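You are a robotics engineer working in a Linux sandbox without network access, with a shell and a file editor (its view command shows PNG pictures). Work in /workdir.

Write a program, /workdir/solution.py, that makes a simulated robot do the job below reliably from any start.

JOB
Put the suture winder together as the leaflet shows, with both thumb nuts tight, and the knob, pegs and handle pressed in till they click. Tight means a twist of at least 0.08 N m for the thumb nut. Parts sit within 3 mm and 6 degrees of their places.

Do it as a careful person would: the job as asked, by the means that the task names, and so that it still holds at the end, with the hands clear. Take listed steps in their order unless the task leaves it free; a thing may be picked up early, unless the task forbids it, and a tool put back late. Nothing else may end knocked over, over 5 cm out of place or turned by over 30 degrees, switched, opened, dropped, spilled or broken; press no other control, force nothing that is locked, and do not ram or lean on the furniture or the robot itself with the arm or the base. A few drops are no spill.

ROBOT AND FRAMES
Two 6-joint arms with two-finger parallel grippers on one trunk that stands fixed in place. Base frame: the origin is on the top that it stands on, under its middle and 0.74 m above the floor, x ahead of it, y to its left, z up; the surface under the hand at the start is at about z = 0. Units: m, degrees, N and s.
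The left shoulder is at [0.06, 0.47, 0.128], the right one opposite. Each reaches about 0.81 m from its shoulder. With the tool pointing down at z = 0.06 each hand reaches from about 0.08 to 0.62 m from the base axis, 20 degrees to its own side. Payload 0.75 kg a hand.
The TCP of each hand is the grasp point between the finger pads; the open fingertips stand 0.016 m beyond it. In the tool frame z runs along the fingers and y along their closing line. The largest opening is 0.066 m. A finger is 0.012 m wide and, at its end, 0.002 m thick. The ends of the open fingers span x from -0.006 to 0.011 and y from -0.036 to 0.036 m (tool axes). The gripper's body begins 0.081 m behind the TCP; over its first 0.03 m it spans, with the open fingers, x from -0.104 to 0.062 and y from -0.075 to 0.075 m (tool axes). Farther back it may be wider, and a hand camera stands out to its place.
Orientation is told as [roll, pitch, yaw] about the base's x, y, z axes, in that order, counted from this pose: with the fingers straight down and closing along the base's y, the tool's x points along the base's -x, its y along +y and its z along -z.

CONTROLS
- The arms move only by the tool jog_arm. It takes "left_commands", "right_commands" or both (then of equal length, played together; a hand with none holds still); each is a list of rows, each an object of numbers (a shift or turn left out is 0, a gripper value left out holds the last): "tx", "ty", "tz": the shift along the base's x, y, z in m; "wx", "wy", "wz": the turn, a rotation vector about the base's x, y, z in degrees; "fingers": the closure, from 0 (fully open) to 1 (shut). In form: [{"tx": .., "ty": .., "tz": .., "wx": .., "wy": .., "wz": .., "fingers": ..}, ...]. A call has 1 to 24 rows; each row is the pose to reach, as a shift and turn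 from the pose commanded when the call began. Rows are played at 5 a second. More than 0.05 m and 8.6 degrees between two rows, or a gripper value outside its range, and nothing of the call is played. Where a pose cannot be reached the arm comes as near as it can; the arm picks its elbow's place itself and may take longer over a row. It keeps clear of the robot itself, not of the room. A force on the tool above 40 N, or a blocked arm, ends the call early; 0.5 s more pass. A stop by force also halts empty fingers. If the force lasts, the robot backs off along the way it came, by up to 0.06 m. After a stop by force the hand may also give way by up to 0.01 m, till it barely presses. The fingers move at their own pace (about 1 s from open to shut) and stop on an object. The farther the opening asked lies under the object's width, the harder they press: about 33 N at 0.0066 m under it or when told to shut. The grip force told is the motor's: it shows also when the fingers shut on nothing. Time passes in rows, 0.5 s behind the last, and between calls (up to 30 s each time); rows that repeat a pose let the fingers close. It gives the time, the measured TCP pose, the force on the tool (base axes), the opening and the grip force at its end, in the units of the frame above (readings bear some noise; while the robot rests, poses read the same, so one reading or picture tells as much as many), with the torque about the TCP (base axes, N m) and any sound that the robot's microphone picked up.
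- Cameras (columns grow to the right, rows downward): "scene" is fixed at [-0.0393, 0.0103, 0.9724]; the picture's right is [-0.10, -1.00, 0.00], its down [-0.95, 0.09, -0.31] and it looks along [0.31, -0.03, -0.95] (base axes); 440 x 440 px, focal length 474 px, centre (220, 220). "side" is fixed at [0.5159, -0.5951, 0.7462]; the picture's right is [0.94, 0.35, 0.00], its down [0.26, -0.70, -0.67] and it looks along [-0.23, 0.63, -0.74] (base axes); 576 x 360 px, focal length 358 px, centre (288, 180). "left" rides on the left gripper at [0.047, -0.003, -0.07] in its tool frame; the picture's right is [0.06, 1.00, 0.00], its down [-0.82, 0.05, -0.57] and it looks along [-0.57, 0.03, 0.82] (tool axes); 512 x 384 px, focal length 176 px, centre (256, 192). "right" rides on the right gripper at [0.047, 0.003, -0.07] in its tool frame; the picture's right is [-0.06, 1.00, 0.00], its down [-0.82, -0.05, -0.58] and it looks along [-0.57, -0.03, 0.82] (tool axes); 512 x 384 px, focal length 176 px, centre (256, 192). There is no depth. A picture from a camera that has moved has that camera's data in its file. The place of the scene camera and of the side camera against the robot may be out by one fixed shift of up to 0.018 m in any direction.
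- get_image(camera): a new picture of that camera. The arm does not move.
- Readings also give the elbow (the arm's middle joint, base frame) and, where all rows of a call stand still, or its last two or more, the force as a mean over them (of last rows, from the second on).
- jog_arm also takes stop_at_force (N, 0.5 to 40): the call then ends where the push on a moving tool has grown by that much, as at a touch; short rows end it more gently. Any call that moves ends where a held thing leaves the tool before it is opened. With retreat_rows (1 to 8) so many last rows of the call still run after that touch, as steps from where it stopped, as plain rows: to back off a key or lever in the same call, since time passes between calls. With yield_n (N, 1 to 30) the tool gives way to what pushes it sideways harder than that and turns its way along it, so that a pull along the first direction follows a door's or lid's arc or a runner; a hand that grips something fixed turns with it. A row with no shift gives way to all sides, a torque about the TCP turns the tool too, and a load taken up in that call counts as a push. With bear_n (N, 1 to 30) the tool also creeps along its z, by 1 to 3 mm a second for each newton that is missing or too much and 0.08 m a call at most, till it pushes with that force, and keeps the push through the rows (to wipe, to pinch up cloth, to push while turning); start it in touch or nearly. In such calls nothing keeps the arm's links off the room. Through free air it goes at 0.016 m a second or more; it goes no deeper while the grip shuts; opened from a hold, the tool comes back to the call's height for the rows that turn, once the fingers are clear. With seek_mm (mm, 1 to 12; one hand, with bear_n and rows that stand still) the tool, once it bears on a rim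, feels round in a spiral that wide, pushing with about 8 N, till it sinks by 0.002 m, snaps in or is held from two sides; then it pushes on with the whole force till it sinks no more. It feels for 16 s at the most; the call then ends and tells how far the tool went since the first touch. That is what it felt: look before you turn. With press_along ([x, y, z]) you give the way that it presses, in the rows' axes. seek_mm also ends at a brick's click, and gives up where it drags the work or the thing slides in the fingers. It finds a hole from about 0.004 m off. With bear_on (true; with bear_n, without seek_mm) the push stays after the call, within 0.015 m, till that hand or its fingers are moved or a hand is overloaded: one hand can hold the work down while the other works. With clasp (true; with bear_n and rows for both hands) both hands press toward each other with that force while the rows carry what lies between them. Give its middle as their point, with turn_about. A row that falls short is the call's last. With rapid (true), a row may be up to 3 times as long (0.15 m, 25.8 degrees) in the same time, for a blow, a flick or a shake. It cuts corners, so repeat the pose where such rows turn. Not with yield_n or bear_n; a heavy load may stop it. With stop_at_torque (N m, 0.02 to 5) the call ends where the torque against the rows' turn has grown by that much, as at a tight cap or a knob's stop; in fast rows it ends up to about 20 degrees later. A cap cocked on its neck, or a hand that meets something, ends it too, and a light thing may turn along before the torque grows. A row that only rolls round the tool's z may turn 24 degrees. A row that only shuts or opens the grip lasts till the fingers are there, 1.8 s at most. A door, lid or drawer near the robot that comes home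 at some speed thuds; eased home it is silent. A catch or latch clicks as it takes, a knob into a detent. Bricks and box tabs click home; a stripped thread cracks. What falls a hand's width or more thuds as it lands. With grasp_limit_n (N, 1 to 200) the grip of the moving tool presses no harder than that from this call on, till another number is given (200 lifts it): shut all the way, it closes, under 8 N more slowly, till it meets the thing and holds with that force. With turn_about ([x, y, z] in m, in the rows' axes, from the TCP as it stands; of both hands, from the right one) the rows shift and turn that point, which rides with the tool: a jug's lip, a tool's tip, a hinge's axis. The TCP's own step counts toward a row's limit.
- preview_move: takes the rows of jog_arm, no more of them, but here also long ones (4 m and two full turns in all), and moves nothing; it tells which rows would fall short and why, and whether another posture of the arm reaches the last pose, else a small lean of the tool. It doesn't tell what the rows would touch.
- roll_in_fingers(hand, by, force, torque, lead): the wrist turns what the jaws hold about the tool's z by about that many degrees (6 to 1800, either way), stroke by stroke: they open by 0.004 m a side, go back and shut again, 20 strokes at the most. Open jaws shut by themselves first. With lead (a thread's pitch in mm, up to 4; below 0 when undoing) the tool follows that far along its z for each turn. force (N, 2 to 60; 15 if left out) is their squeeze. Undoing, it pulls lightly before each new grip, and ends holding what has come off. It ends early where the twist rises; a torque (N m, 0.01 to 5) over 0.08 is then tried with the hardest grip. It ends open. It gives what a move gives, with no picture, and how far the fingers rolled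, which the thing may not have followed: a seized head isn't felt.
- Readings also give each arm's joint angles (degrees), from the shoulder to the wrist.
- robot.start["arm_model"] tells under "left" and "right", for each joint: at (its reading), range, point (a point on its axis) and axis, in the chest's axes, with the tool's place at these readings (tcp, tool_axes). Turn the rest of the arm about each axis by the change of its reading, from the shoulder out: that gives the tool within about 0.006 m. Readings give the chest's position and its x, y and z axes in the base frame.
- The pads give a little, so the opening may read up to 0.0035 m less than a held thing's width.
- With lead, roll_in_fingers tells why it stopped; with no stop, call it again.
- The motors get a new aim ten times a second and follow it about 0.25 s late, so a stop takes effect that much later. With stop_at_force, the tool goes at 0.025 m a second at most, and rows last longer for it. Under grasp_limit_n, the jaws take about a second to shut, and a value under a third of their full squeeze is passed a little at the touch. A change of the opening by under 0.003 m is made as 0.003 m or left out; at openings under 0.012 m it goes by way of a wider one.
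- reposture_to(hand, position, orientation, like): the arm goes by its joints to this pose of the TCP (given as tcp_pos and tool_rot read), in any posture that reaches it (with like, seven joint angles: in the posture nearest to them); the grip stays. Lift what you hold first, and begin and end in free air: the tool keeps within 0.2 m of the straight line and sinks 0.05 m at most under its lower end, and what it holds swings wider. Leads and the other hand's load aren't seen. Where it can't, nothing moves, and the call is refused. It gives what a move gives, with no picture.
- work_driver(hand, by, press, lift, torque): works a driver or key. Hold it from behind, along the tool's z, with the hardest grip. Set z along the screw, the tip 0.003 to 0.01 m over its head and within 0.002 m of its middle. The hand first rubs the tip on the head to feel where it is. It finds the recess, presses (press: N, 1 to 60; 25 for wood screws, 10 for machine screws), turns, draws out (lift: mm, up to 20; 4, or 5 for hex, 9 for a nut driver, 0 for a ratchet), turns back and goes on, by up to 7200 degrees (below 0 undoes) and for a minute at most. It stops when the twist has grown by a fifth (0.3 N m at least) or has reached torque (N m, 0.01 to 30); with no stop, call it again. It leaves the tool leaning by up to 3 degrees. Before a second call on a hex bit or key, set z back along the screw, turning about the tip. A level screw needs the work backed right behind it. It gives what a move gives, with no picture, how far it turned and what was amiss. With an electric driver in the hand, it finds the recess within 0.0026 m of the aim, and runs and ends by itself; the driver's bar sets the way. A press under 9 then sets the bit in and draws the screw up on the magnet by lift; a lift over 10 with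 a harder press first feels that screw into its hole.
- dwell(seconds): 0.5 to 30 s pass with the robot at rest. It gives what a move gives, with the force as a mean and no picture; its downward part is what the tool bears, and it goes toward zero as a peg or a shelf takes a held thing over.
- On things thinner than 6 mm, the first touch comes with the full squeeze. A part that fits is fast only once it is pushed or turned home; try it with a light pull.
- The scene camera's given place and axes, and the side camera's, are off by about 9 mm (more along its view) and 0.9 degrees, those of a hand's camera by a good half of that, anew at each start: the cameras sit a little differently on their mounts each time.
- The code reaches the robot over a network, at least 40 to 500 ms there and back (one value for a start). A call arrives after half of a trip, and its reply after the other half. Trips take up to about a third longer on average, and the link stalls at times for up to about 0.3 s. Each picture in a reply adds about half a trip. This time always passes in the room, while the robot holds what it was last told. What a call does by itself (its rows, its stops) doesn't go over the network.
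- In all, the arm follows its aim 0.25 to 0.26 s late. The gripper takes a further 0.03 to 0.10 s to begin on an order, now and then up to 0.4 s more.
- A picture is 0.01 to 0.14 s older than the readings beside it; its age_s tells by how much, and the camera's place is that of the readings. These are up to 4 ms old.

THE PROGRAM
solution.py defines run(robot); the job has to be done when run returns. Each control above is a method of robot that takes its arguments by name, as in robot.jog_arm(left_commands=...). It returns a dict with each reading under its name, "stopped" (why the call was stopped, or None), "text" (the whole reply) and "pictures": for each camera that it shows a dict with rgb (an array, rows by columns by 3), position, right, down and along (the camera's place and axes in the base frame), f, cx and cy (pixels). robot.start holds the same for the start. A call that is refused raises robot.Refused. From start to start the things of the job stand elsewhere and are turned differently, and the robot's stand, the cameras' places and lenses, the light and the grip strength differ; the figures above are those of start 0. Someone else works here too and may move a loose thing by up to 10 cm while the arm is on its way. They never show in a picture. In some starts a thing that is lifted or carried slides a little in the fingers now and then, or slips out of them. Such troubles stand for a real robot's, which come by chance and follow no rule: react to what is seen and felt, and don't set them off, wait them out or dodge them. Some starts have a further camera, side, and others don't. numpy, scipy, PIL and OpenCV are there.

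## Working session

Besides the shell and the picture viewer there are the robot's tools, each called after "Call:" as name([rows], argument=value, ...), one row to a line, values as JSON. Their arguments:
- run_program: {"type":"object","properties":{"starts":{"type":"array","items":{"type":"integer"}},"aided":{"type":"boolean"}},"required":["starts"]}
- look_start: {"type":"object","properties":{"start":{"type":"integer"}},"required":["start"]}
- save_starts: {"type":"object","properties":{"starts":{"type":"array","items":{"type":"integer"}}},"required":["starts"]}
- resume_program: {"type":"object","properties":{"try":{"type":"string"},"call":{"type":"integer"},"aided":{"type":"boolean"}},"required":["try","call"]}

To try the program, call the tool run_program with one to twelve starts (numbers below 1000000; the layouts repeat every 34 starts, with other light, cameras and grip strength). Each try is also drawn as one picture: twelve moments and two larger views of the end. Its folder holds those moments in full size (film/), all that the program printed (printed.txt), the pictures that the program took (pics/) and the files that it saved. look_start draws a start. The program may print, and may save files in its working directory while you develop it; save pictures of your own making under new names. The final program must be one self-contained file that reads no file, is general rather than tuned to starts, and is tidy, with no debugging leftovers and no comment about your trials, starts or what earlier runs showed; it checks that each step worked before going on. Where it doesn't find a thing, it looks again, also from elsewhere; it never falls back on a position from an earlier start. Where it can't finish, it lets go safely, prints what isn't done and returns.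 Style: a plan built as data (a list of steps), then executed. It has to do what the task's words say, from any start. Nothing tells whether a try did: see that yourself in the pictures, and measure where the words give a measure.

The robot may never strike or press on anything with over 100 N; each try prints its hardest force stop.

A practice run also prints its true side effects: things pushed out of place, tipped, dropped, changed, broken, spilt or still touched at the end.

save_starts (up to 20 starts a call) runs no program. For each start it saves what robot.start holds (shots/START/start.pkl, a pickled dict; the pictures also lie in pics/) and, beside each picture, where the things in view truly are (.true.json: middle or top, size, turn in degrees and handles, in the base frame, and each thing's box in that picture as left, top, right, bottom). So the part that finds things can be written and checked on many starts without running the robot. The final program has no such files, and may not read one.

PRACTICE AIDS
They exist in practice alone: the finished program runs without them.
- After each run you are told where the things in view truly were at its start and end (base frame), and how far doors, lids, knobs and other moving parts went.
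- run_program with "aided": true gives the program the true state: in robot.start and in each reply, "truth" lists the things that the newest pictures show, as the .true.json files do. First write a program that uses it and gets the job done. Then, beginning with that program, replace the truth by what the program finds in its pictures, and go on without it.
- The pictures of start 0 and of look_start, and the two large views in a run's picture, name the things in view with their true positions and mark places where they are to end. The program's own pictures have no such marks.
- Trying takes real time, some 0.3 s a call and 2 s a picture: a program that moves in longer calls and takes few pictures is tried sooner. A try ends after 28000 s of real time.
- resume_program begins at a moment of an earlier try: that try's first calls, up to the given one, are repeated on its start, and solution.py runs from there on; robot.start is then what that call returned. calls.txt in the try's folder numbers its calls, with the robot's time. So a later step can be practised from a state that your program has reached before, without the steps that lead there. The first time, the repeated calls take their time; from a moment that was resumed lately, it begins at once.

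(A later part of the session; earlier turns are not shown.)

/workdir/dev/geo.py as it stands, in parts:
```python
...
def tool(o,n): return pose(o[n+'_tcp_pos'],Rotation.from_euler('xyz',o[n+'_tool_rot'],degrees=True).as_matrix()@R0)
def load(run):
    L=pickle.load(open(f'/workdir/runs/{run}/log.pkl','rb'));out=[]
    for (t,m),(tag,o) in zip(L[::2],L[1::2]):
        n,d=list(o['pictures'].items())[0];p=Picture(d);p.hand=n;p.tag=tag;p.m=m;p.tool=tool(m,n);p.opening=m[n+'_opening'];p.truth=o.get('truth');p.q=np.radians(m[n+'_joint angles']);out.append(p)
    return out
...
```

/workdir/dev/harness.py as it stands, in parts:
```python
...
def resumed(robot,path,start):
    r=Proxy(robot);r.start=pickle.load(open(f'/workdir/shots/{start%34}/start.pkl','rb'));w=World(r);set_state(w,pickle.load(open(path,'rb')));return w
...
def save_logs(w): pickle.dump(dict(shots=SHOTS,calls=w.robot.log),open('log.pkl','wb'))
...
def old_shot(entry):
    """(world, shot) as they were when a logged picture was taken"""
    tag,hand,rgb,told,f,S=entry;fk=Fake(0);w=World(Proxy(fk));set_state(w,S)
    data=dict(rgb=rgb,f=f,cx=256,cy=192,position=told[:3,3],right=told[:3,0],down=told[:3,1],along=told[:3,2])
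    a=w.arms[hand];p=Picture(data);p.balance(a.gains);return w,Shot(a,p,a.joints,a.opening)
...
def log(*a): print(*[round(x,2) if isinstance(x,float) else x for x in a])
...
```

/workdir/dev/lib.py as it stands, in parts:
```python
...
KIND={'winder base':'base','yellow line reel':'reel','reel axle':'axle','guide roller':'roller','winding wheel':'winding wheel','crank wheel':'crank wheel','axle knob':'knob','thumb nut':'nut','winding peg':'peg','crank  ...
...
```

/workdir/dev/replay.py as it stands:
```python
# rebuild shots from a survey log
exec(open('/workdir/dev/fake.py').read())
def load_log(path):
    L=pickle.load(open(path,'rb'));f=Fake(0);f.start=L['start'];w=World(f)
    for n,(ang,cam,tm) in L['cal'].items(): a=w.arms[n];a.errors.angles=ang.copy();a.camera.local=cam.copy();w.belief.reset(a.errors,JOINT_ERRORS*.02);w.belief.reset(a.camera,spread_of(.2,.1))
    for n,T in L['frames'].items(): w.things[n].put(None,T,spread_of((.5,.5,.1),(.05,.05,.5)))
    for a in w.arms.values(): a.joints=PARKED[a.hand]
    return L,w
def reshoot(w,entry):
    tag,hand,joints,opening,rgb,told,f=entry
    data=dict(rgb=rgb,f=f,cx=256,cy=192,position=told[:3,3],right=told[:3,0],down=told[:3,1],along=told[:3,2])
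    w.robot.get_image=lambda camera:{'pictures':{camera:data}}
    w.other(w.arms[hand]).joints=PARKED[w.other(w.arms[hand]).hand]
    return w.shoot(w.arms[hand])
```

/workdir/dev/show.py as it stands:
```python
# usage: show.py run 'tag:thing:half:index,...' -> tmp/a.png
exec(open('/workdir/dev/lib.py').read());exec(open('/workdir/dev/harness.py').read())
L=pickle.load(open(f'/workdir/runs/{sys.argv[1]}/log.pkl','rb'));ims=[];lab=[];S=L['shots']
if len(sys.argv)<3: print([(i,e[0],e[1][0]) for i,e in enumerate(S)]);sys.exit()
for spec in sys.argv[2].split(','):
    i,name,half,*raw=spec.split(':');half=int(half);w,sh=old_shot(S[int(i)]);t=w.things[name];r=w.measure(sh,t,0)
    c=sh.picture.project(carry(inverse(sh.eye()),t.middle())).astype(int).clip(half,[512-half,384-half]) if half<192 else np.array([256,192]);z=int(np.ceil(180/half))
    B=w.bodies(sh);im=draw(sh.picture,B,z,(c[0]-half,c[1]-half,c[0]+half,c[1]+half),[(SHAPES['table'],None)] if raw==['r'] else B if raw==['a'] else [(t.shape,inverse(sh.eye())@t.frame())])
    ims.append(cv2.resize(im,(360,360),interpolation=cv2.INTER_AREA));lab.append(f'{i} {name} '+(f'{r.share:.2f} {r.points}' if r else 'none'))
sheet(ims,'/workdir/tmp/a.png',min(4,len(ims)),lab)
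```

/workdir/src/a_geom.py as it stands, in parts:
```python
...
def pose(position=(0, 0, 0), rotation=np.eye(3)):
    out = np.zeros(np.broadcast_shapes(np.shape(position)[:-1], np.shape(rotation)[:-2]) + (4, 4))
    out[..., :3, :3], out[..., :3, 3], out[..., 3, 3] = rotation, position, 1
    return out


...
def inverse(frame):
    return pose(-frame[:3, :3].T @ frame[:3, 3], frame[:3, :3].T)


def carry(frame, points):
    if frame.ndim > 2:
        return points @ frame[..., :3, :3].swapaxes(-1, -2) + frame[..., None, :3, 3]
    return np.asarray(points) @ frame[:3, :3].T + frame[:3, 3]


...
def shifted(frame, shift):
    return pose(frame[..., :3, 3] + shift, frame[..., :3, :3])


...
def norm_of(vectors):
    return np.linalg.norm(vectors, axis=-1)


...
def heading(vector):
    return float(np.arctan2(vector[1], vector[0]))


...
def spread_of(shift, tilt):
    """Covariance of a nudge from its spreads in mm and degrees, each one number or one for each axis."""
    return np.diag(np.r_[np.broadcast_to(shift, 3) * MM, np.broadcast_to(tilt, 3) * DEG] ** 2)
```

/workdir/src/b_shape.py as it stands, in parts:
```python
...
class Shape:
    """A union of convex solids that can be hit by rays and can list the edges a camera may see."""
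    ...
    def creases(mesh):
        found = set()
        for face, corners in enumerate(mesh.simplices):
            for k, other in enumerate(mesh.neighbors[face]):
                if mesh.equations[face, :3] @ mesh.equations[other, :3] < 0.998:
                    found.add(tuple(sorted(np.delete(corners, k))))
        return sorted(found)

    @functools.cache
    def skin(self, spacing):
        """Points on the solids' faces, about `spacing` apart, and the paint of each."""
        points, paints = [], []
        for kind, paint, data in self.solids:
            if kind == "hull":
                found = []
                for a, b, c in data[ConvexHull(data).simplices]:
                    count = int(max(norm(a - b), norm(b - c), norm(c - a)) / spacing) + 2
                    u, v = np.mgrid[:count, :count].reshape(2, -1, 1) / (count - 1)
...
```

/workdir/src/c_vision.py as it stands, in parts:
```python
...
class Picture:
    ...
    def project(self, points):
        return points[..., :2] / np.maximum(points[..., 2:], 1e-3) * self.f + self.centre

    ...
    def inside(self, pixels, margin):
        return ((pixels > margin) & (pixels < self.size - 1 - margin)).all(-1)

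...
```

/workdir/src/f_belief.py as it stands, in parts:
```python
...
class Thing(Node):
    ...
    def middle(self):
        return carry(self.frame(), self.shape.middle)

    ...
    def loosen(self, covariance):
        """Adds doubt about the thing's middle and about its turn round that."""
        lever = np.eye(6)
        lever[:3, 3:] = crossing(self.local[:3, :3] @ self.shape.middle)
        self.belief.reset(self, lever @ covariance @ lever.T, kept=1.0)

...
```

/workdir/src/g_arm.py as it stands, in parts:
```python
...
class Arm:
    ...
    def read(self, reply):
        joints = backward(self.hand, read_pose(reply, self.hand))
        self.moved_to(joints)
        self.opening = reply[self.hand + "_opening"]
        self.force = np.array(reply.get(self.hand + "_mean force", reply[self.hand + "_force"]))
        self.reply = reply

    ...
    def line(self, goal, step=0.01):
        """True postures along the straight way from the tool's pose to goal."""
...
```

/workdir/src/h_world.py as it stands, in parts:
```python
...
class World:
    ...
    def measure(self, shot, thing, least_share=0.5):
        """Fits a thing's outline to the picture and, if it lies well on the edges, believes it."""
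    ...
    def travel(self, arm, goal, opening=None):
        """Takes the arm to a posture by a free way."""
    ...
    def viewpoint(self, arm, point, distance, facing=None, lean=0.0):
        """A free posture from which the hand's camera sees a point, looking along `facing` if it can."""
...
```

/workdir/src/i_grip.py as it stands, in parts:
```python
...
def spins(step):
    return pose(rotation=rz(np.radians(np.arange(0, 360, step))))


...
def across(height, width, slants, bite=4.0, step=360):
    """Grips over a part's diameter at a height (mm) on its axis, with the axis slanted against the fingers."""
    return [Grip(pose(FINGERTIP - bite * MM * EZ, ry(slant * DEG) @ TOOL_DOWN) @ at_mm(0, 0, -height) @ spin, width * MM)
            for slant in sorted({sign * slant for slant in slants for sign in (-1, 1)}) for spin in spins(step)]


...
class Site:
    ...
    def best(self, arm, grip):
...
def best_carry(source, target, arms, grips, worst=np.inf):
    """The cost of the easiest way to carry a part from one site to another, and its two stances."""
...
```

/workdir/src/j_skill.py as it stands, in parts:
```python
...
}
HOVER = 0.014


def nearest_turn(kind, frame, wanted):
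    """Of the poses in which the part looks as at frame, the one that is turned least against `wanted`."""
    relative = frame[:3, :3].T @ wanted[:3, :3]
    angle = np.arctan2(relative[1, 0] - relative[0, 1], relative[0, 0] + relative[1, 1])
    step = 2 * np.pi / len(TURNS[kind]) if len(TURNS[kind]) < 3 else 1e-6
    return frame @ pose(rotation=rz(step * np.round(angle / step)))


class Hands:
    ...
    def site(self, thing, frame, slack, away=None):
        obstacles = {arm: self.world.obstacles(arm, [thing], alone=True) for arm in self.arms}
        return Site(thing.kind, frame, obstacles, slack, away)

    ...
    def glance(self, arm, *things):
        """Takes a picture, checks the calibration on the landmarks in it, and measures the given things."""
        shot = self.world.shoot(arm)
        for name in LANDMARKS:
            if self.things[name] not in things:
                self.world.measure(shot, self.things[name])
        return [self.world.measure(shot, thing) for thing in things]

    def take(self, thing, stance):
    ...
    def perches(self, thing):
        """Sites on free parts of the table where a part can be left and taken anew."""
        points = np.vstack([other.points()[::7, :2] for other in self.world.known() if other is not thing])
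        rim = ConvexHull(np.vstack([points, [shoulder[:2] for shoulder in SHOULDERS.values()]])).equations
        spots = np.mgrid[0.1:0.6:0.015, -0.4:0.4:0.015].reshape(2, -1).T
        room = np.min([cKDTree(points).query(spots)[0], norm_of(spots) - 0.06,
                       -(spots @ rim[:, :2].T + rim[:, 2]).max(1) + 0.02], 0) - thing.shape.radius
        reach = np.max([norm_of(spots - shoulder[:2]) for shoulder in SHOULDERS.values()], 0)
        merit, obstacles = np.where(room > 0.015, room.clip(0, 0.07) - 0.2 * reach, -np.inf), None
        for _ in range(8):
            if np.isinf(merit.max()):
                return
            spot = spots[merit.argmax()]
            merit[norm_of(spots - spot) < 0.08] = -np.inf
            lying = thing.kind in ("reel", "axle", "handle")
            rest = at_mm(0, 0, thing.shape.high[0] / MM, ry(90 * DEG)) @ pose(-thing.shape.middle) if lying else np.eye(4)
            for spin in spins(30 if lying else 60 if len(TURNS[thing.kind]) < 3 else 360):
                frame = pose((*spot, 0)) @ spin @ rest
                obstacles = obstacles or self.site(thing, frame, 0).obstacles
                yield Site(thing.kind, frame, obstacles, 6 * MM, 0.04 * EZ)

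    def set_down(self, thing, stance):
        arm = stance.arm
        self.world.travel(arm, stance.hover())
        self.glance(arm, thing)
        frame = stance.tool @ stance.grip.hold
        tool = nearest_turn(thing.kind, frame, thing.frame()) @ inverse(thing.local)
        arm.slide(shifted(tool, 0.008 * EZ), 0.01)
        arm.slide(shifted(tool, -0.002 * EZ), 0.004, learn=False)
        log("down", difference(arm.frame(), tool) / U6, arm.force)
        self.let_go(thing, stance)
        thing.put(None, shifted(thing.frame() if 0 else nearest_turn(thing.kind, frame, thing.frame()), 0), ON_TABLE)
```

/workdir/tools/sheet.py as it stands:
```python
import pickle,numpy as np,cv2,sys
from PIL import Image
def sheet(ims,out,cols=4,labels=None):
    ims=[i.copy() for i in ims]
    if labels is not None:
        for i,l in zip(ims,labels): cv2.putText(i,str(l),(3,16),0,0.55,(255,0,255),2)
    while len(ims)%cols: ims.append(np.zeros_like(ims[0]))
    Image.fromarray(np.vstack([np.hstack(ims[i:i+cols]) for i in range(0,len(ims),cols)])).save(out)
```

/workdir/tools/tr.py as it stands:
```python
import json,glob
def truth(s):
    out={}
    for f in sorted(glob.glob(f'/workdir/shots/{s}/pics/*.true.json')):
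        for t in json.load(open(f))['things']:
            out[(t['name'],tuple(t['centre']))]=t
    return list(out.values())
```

Call:
resume_program(try="012_start2", call=31, aided=true)

```text
start 2: the program crashed; ended at 228 s after 70 calls; force stops 0; side effects: none; picture: runs/014_start2/film.png
truly, at the start (base frame, m): winder base middle [0.314, -0.003, 0.04], turned -86.0 degrees; yellow line reel middle [0.328, 0.254, 0.055], turned -48.0 degrees; reel axle middle [0.237, 0.275, 0.022], turned -168.0 degrees; guide roller middle [0.155, 0.317, 0.01], turned 47.0 degrees; winding wheel middle [0.374, -0.419, 0.014], turned -110.0 degrees; crank wheel middle [0.063, -0.12, 0.014], turned -155.0 degrees; axle knob middle [0.242, 0.201, 0.022], turned -177.0 degrees; thumb nut middle [0.129, -0.252, 0.006], turned 11.0 degrees; thumb nut middle [0.581, -0.297, 0.006], turned -111.0 degrees; winding peg middle [0.41, -0.215, 0.038], turned -92.0 degrees; winding peg middle [0.408, -0.26, 0.038], turned -92.0 degrees; crank handle middle [0.218, -0.219, 0.008], turned -113.0 degrees; spool rest middle [0.288, 0.252, 0.017], turned -87.0 degrees; leaflet middle [0.532, 0.105, 0.133], turned -91.0 degrees; peg block middle [0.408, -0.26, 0.009], turned -92.0 degrees
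truly, at the end (base frame, m): winder base middle [0.314, -0.003, 0.04], turned -86.0 degrees; yellow line reel middle [0.126, 0.097, 0.045], turned -60.0 degrees; reel axle middle [0.165, -0.104, 0.009], turned 17.0 degrees; guide roller middle [0.155, 0.317, 0.01], turned 47.0 degrees; winding wheel middle [0.374, -0.419, 0.014], turned -110.0 degrees; crank wheel middle [0.063, -0.12, 0.014], turned -155.0 degrees; axle knob middle [0.237, 0.199, 0.022], turned 4.0 degrees; thumb nut middle [0.129, -0.252, 0.006], turned 11.0 degrees; thumb nut middle [0.581, -0.297, 0.006], turned -111.0 degrees; winding peg middle [0.41, -0.215, 0.038], turned -92.0 degrees; winding peg middle [0.408, -0.26, 0.038], turned -92.0 degrees; crank handle middle [0.218, -0.219, 0.008], turned -113.0 degrees; peg block middle [0.408, -0.26, 0.009], turned -92.0 degrees; spool rest middle [0.285, 0.252, 0.017], turned -86.0 degrees; leaflet middle [0.532, 0.105, 0.133], turned -91.0 degrees
reel 0.14716181803168216 [0.13 0.09 0.09] 0.15236568450927734
take reel 0.93 miss [ 0.24 -0.63  0.08 -0.21  0.01  0.07]
take reel 0.76 miss [-0.06  0.33  1.64 -0.04 -0.16 -0.05]
closed 20.3 24.0 [-0.13  0.39  1.15  0.06 -0.16 -0.06]
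lifted 20.3 0.69 [-0.38 -0.08  1.07  0.3   0.   -0.07]
down [ 1.62  1.3  -0.73  0.09 -0.18 -0.16] [ 1.2 -1.2 11.9]
lies 0.89 [129.24  97.34  44.34] [[0.126, 0.097, 0.045]]
lies 0.84 [129.    97.47  44.23] [[0.126, 0.097, 0.045]]
lies 0.84 [128.78  97.5   44.14] [[0.126, 0.097, 0.045]]
axle 1.6625424668818896 [ 0.17 -0.07  0.02] 0.554265022277832
take axle 0.84 miss [-0.78 -0.72  1.68  0.03 -0.52 -0.13]
take axle 0.76 miss [-1.65  0.7  -0.63  0.14  0.32 -0.15]
closed 28.5 23.7 [-0.82 -0.02 -0.5  -0.03  0.11 -0.18]
lifted 22.6 0.68 [-1.07 -0.62 -0.18  0.26 -0.5   0.61]
down [ 0.35 -0.41 -0.3  -0.04  0.36  0.21] [-0.1 -0.3  6.2]
lies 0.65 [ 167.02 -105.41   12.07] [[0.165, -0.104, 0.009]]
lies 0.6 [ 167.67 -104.84   12.16] [[0.165, -0.104, 0.009]]
lies 0.62 [ 167.65 -104.58   12.23] [[0.165, -0.104, 0.009]]
Traceback (most recent call last):
  File "solution.py", line 18, in run
    c,s1,s2=best;print(n,c,s2.tool[:3,3],time.time()-t0)
                           ^^^^^^^
AttributeError: 'NoneType' object has no attribute 'tool'
```

```bash
cd /workdir; python3 - <<'E'
exec(open('dev/lib.py').read())
o=pickle.load(open('runs/014_start2/stiff.pkl','rb'))
for j in (0,1,2,3,4,5):
    A=np.array([[x[1][j]/DEG,x[2][j],(x[3][j]-o[0][3][j])/DEG] for x in o]);m=np.array([x[0]==j for x in o])
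    print(j,'K all %.0f own %.0f'%(np.polyfit(A[:,0]*DEG,A[:,1],1)[0],np.polyfit(A[m,0]*DEG,A[m,1],1)[0]),*[a for a in A[m]])
E
python3 - <<'E'
s=open('/workdir/src/j_skill.py').read()
a=s.index("            lying = thing.kind");b=s.index("                obstacles = obstacles or")
s=s[:a]+'''            for spin in spins(30 if thing.kind in LYING else 60 if len(TURNS[thing.kind]) < 3 else 360):
                frame = pose((*spot, 0)) @ spin @ lying(thing.kind) if thing.kind in LYING else pose((*spot, 0)) @ spin
'''+s[b:]
s=s.replace('''HOVER = 0.014
''','''HOVER = 0.014
LYING = ("reel", "axle", "knob", "handle")


def lying(kind):
    """The pose in which a part lies on its side, with its middle over the origin."""
    rotation = ry((80.8 if kind == "axle" else 90) * DEG)
    points = SHAPES[kind].skin(0.001)[0] @ rotation.T
    return pose(-np.r_[(rotation @ SHAPES[kind].middle)[:2], points[:, 2].min()], rotation)
''').replace("def lying(kind)","@functools.cache\ndef lying(kind)").replace('''        thing.put(None, shifted(thing.frame() if 0 else nearest_turn(thing.kind, frame, thing.frame()), 0), ON_TABLE)''','''        thing.put(None, nearest_turn(thing.kind, frame, thing.frame()), ON_TABLE)''')
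open('/workdir/src/j_skill.py','w').write(s)
E
cat > solution.py <<'E'
exec(open('/workdir/dev/lib.py').read());exec(open('/workdir/dev/harness.py').read())
def run(robot):
    w=resumed(robot,'/workdir/runs/012_start2/state_cal.pkl',2);h=Hands(w);L,R=h.arms
    try:
        for n in('axle','knob'):
            t=w.things[n];w.robot.tag=n;t.loosen(spread_of(1,2));src=h.site(t,t.frame(),7*MM);best=(np.inf,None,None);t0=time.time()
            for p in h.perches(t):
                c=best_carry(src,p,[L],across(62 if n=='axle' else 9,24,(70,80,90),bite=2),best[0])
                if c[0]<best[0]: best=c
            c,s1,s2=best;print(n,c,s2.tool[:3,3],time.time()-t0)
            h.take(t,s1);h.set_down(t,s2)
            for k in range(2):
                f=h.glance(L,t);print('lies',f[0] and round(f[0].share,2),t.middle()/MM,[x['centre'] for x in w.robot.last.get('truth',[]) if KIND[x['name']]==n]);t.loosen(ON_TABLE);w.robot.dwell(seconds=9)
        w.robot.tag='rest';F=w.things['rest'].frame()
        for x,f in((-45,0),(45,180),(-45,90),(45,90),(-45,180),(45,0)):
            q=w.viewpoint(L,carry(F,np.array([x,-50,12])*MM),.125,heading(F[:3,0])+f*DEG,15*DEG)
            if q is not None: w.travel(L,q,.066);h.glance(L)
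    finally: save_logs(w)
E
```

```text
0 K all -122 own -105 [ 0.84 -1.64  0.  ] [-0.01 -0.11  0.05] [-0.71  1.2  -0.06] [ 0.14 -0.23 -0.1 ]
1 K all -37 own -60 [ 1.49 -8.22  0.08] [ 0.88 -7.9   0.09] [ 0.28 -6.9   0.09] [ 0.94 -6.89  0.03]
2 K all -410 own -420 [ 0.72 -6.07 -0.1 ] [ 0.12 -1.05 -0.1 ] [-0.28  0.9  -0.3 ] [ 0.31 -4.45 -0.29]
3 K all -37 own -40 [ 1.16 -0.94  1.06] [-0.37 -0.14  0.59] [-0.74  0.62 -1.04] [ 0.44 -0.19 -0.22]
4 K all -68 own -78 [ 0.93 -1.08  1.06] [-1.04  0.84  1.04] [-2.76  4.1   0.75] [-0.64  1.89  0.63]
5 K all -9 own -10 [ 0.27 -0.03  1.35] [-0.34  0.07  0.45] [-0.25  0.11 -1.13] [ 0.35 -0.02 -0.24]
```

Call:
resume_program(try="012_start2", call=31, aided=true)

```text
start 2: the program crashed; ended at 209 s after 52 calls; force stops 0; side effects: none; picture: runs/015_start2/film.png
truly, at the start (base frame, m): winder base middle [0.314, -0.003, 0.04], turned -86.0 degrees; yellow line reel middle [0.328, 0.254, 0.055], turned -48.0 degrees; reel axle middle [0.237, 0.275, 0.022], turned -168.0 degrees; guide roller middle [0.155, 0.317, 0.01], turned 47.0 degrees; winding wheel middle [0.374, -0.419, 0.014], turned -110.0 degrees; crank wheel middle [0.063, -0.12, 0.014], turned -155.0 degrees; axle knob middle [0.242, 0.201, 0.022], turned -177.0 degrees; thumb nut middle [0.129, -0.252, 0.006], turned 11.0 degrees; thumb nut middle [0.581, -0.297, 0.006], turned -111.0 degrees; winding peg middle [0.41, -0.215, 0.038], turned -92.0 degrees; winding peg middle [0.408, -0.26, 0.038], turned -92.0 degrees; crank handle middle [0.218, -0.219, 0.008], turned -113.0 degrees; spool rest middle [0.288, 0.252, 0.017], turned -87.0 degrees; leaflet middle [0.532, 0.105, 0.133], turned -91.0 degrees; peg block middle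 [0.408, -0.26, 0.009], turned -92.0 degrees
truly, at the end (base frame, m): winder base middle [0.314, -0.003, 0.04], turned -86.0 degrees; yellow line reel middle [0.327, 0.254, 0.055], turned 3.0 degrees; reel axle middle [0.14, 0.001, 0.009], turned -109.0 degrees; guide roller middle [0.155, 0.317, 0.01], turned 47.0 degrees; winding wheel middle [0.374, -0.419, 0.014], turned -110.0 degrees; crank wheel middle [0.063, -0.12, 0.014], turned -155.0 degrees; axle knob middle [0.173, 0.063, 0.012], turned -150.0 degrees; thumb nut middle [0.129, -0.252, 0.006], turned 11.0 degrees; thumb nut middle [0.581, -0.297, 0.006], turned -111.0 degrees; winding peg middle [0.41, -0.215, 0.038], turned -92.0 degrees; winding peg middle [0.408, -0.26, 0.038], turned -92.0 degrees; crank handle middle [0.218, -0.219, 0.008], turned -113.0 degrees; spool rest middle [0.287, 0.252, 0.017], turned -87.0 degrees; leaflet middle [0.532, 0.105, 0.133], turned -91.0 degrees; peg block middle [0.408, -0.26, 0.009], turned -92.0 degrees
axle 0.5231781480692657 [ 0.16 -0.02  0.03] 1.8733546733856201
take axle 0.76 miss [ 1.34  1.82  0.5  -0.01  0.14  0.17]
take axle 0.75 miss [0.46 0.51 0.85 0.11 0.19 0.28]
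closed 22.7 23.9 [0.08 0.1  0.15 0.1  0.19 0.38]
lifted 22.7 0.74 [-0.14  0.2   0.51  0.06 -1.69  0.21]
down [-1.05 -2.61 -0.21 -0.47 -0.09  0.03] [0.6 3.9 3.9]
lies 0.64 [145.99   2.48   8.88] [[0.14, 0.001, 0.009]]
lies 0.63 [145.5    2.21   8.84] [[0.14, 0.001, 0.009]]
knob 0.32313934273520506 [0.18 0.06 0.03] 1.5922789573669434
take knob 0.86 miss [-0.29 -2.05  1.35 -0.09 -0.23 -0.23]
take knob 0.76 miss [-0.05 -0.17  2.14  0.11 -0.08 -0.19]
closed 22.7 23.9 [ 0.34  0.49  0.87  0.01 -0.1  -0.3 ]
lifted 22.7 0.84 [ 1.14  0.02  1.26 -0.01 -0.06 -0.53]
down [-0.94 -1.02 -0.03  0.06  0.04 -0.21] [-2.4  1.8 12.7]
lies 0.88 [174.49  63.58  11.97] [[0.173, 0.063, 0.012]]
lies 0.86 [174.49  63.45  11.92] [[0.173, 0.063, 0.012]]
Traceback (most recent call last):
  File "solution.py", line 17, in run
    if q is not None: w.travel(L,q,.066);h.glance(L)
                      ~~~~~~~~^^^^^^^^^^
  File "/workdir/src/h_world.py", line 139, in travel
    return arm.follow(way, (0.03 if arm.held else 0.045) / (1 + attempt), opening)
           ~~~~~~~~~~^^^^^^^^^^^^^^^^^^^^^^^^^^^^^^^^^^^^^^^^^^^^^^^^^^^^^^^^^^^^^
  File "/workdir/src/g_arm.py", line 138, in follow
    raise Stopped(f"the {self.hand} arm was stopped: {self.reply['stopped']}")
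<run_path>.Stopped: the left arm was stopped: stopped in row 15 (left hand): the arm was blocked (upper arm on something outside); the commanded pose is now the measured one
```

```bash
cd /workdir; python3 - <<'E'
exec(open('dev/lib.py').read());exec(open('dev/harness.py').read())
L=pickle.load(open('runs/015_start2/log.pkl','rb'))
for c in L['calls'][-6:]: print(c[0],c[2],len(c[3].get('left_commands',[])),c[4].get('left_joint angles'),c[4].get('left_elbow'),c[4].get('left_tcp_pos'),c[4].get('stopped'))
print([(i,e[0]) for i,e in enumerate(L['shots'])])
E
python3 dev/show.py 015_start2 4:axle:70,5:axle:70,11:knob:50,13:rest:192:a; ls runs/015_start2/film
```

```text
78 get_image 0 None None None None
79 jog_arm 7 [57.7, -4.5, 0.0, 128.9, -12.3, 46.3, 69.5] [0.0791, 0.4398, 0.4318] [0.2559, 0.2178, 0.0681] None
80 get_image 0 None None None None
81 jog_arm 13 [58.2, -21.5, 0.0, 131.6, -13.0, 51.6, 74.6] [0.0311, 0.5171, 0.4291] [0.2436, 0.2412, 0.1403] stopped in row 6 (left hand): the arm was blocked (upper arm on something outside); the commanded pose is now the measured one
82 jog_arm 13 [58.6, -21.6, 0.0, 132.7, -14.1, 52.4, 76.3] [0.0311, 0.5171, 0.4291] [0.2407, 0.2483, 0.134] stopped in row 3 (left hand): the arm was blocked (upper arm on something outside); the commanded pose is now the measured one
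83 jog_arm 15 [41.8, -23.1, 0.0, 151.7, -1.9, 40.9, 146.5] [0.0129, 0.5121, 0.427] [0.2177, 0.3349, 0.0434] stopped in row 15 (left hand): the arm was blocked (upper arm on something outside); the commanded pose is now the measured one
[(0, 'axle'), (1, 'axle'), (2, 'axle'), (3, 'axle'), (4, 'axle'), (5, 'axle'), (6, 'knob'), (7, 'knob'), (8, 'knob'), (9, 'knob'), (10, 'knob'), (11, 'knob'), (12, 'rest'), (13, 'rest'), (14, 'rest'), (15, 'rest')]
00_76s.png
01_84s.png
02_99s.png
03_105s.png
04_111s.png
05_132s.png
06_139s.png
07_157s.png
08_168s.png
09_178s.png
10_201s.png
11_209s.png
```

View /workdir/runs/015_start2/film.png

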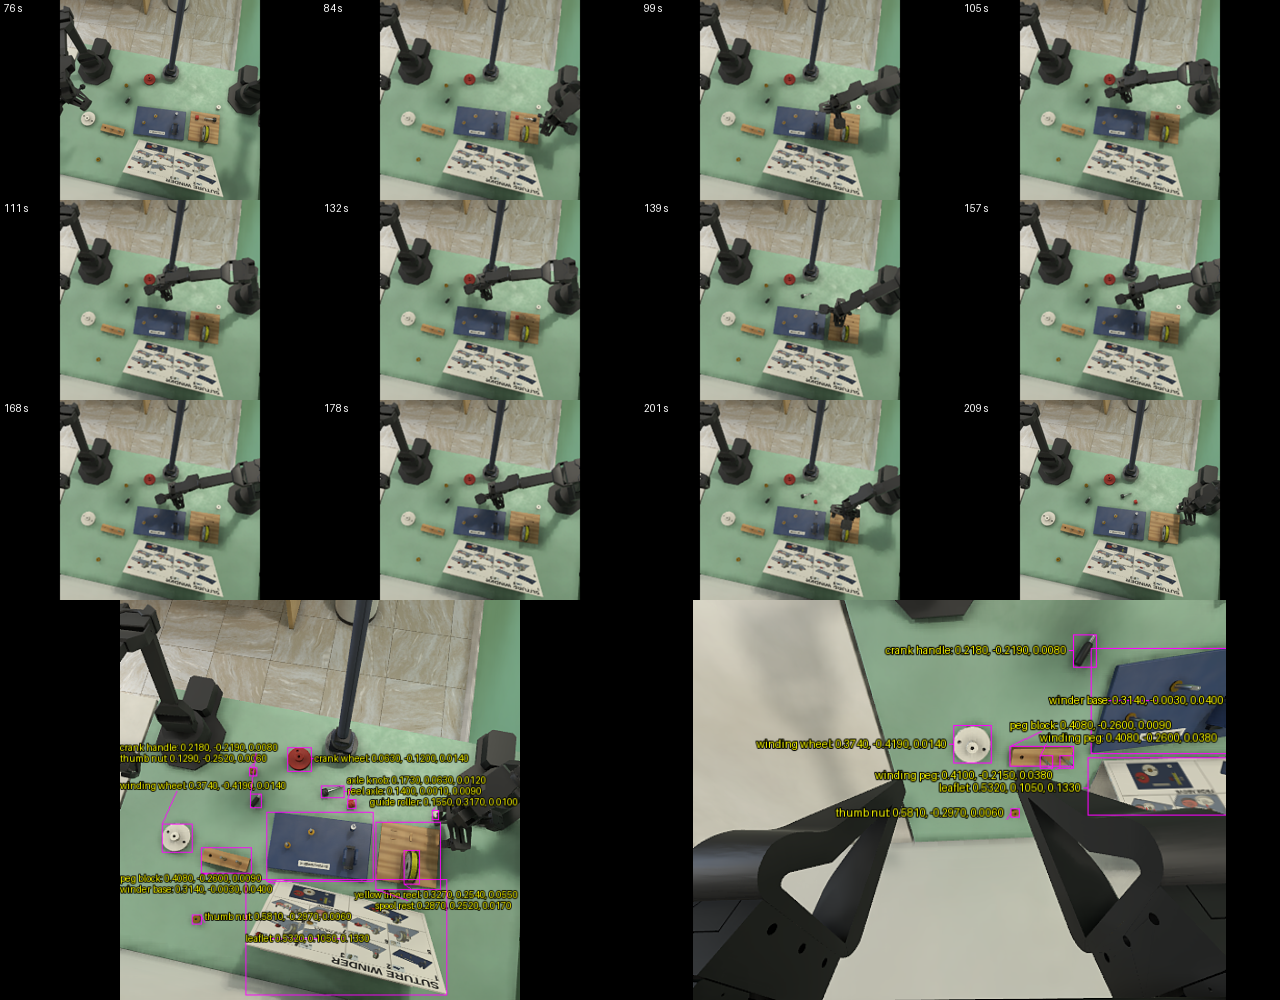

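```bash
cd /workdir; cat > tmp/v.py <<'E'
exec(open('/workdir/dev/lib.py').read());exec(open('/workdir/dev/replay.py').read())
X,Y=np.meshgrid(np.arange(.85,-.35,-.004),np.arange(.8,-.8,-.004),indexing='ij');P=np.stack([X,Y,0*X],-1).reshape(-1,3)
def grid(im):
    for y in(-.6,-.5,.5,.6): cv2.line(im,(int((.8-y)/.004),0),(int((.8-y)/.004),300),(255,0,0))
    for x in(.7,0,-.2): cv2.line(im,(0,int((.85-x)/.004)),(400,int((.85-x)/.004)),(255,0,0))
    return im
ims=[];lab=[]
for s in (2,5,12,26):
    L,w=load_log(f'/workdir/runs/011_start{s}/log.pkl');im=np.zeros((len(P),3));best=np.full(len(P),9.)
    for e in L['log']:
        sh=reshoot(w,e);S=carry(inverse(sh.eye()),P);px=sh.picture.project(S);ok=(S[:,2]>.02)&sh.picture.inside(px,2)&(px[:,1]<175)
        d=np.where(ok,norm_of(S)+(e[0]!='survey'),9);m=d<best;best[m]=d[m];im[m]=e[4][px[m,1].astype(int),px[m,0].astype(int)]
    ims.append(grid(im.reshape(*X.shape,3).astype(np.uint8)));lab.append(s)
for s in (3,7,10,15,19,22,25,31):
    st=pickle.load(open(f'shots/{s}/start.pkl','rb'));im=np.zeros((len(P),3))
    for c in('side','scene'):
        p=Picture(st['pictures'][c]);S=carry(inverse(p.told),P);px=p.project(S);m=(S[:,2]>.02)&p.inside(px,2);im[m]=p.rgb[px[m,1].astype(int),px[m,0].astype(int)]
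    ims.append(grid(im.reshape(*X.shape,3).astype(np.uint8)));lab.append(s)
sheet(ims,'tmp/b.png',4,lab)
E
python3 tmp/v.py
```

```text
(no output)
```

View /workdir/tmp/b.png

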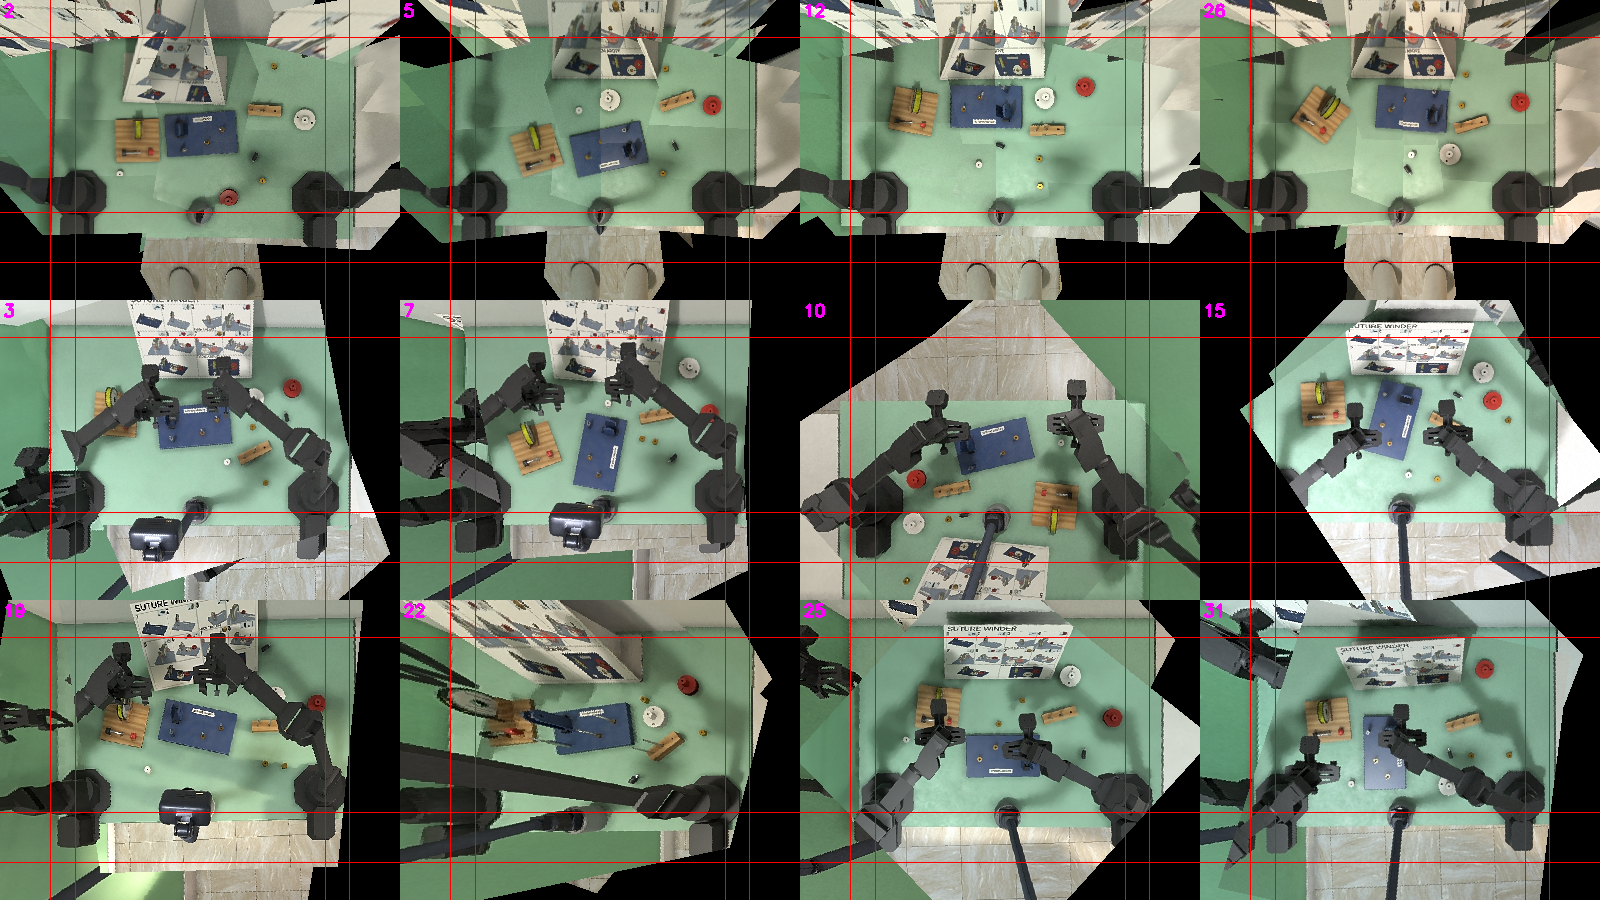

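View /workdir/tmp/a.png

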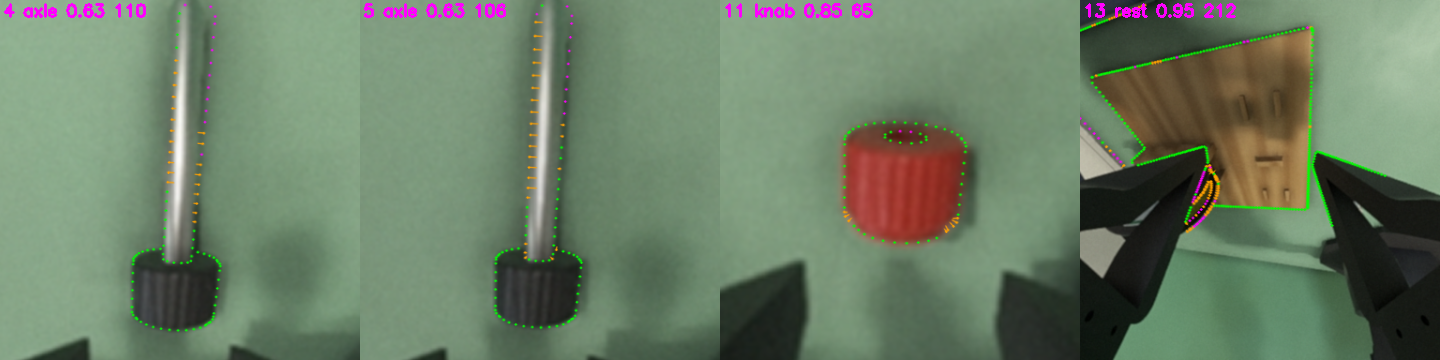

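```bash
cd /workdir
cat > tmp/v.py <<'E'
exec(open('/workdir/dev/lib.py').read());exec(open('/workdir/dev/harness.py').read())
L=pickle.load(open('runs/015_start2/log.pkl','rb'));ims=[]
W=Shape(sum([box('wood',xs,sorted((y+s*a,y+s*b)),(9.8,top)) for xs,y,a,b,top in eval(sys.argv[1]) for s in(-1,1)],[]))
for e in L['shots'][12:]:
    w,sh=old_shot(e);t=w.things['rest'];t.loosen(spread_of(1,.5));w.measure(sh,t,0);V=inverse(sh.eye())@t.frame()
    for x in(-52,0,45):
        m=carry(V,np.array([x,-50,13])*MM);c=sh.picture.project(m);h=.024/m[2]*176;z=150/h
        im=cv2.warpAffine(e[2],np.array([[z,0,150-z*c[0]],[0,z,150-z*c[1]]]),(300,300),flags=cv2.INTER_CUBIC);im=(im*1.5).clip(0,255).astype(np.uint8)
        for r in W.edges:
            for p in((sh.picture.project(carry(V,r[4:10].reshape(2,3)))-c)*z+150).astype(int): cv2.circle(im,tuple(p),2,(0,255,255),-1)
        ims.append(im)
sheet([ims[i+3*j] for i in range(3) for j in range(4)],'tmp/a.png',4)
E
python3 tmp/v.py "[((-60,-44),-50,11,15.5,14.8),((40,58),-49,11,15.5,14.8),((-3,2),-50,0,9,20)]"
```

```text
(no output)
```

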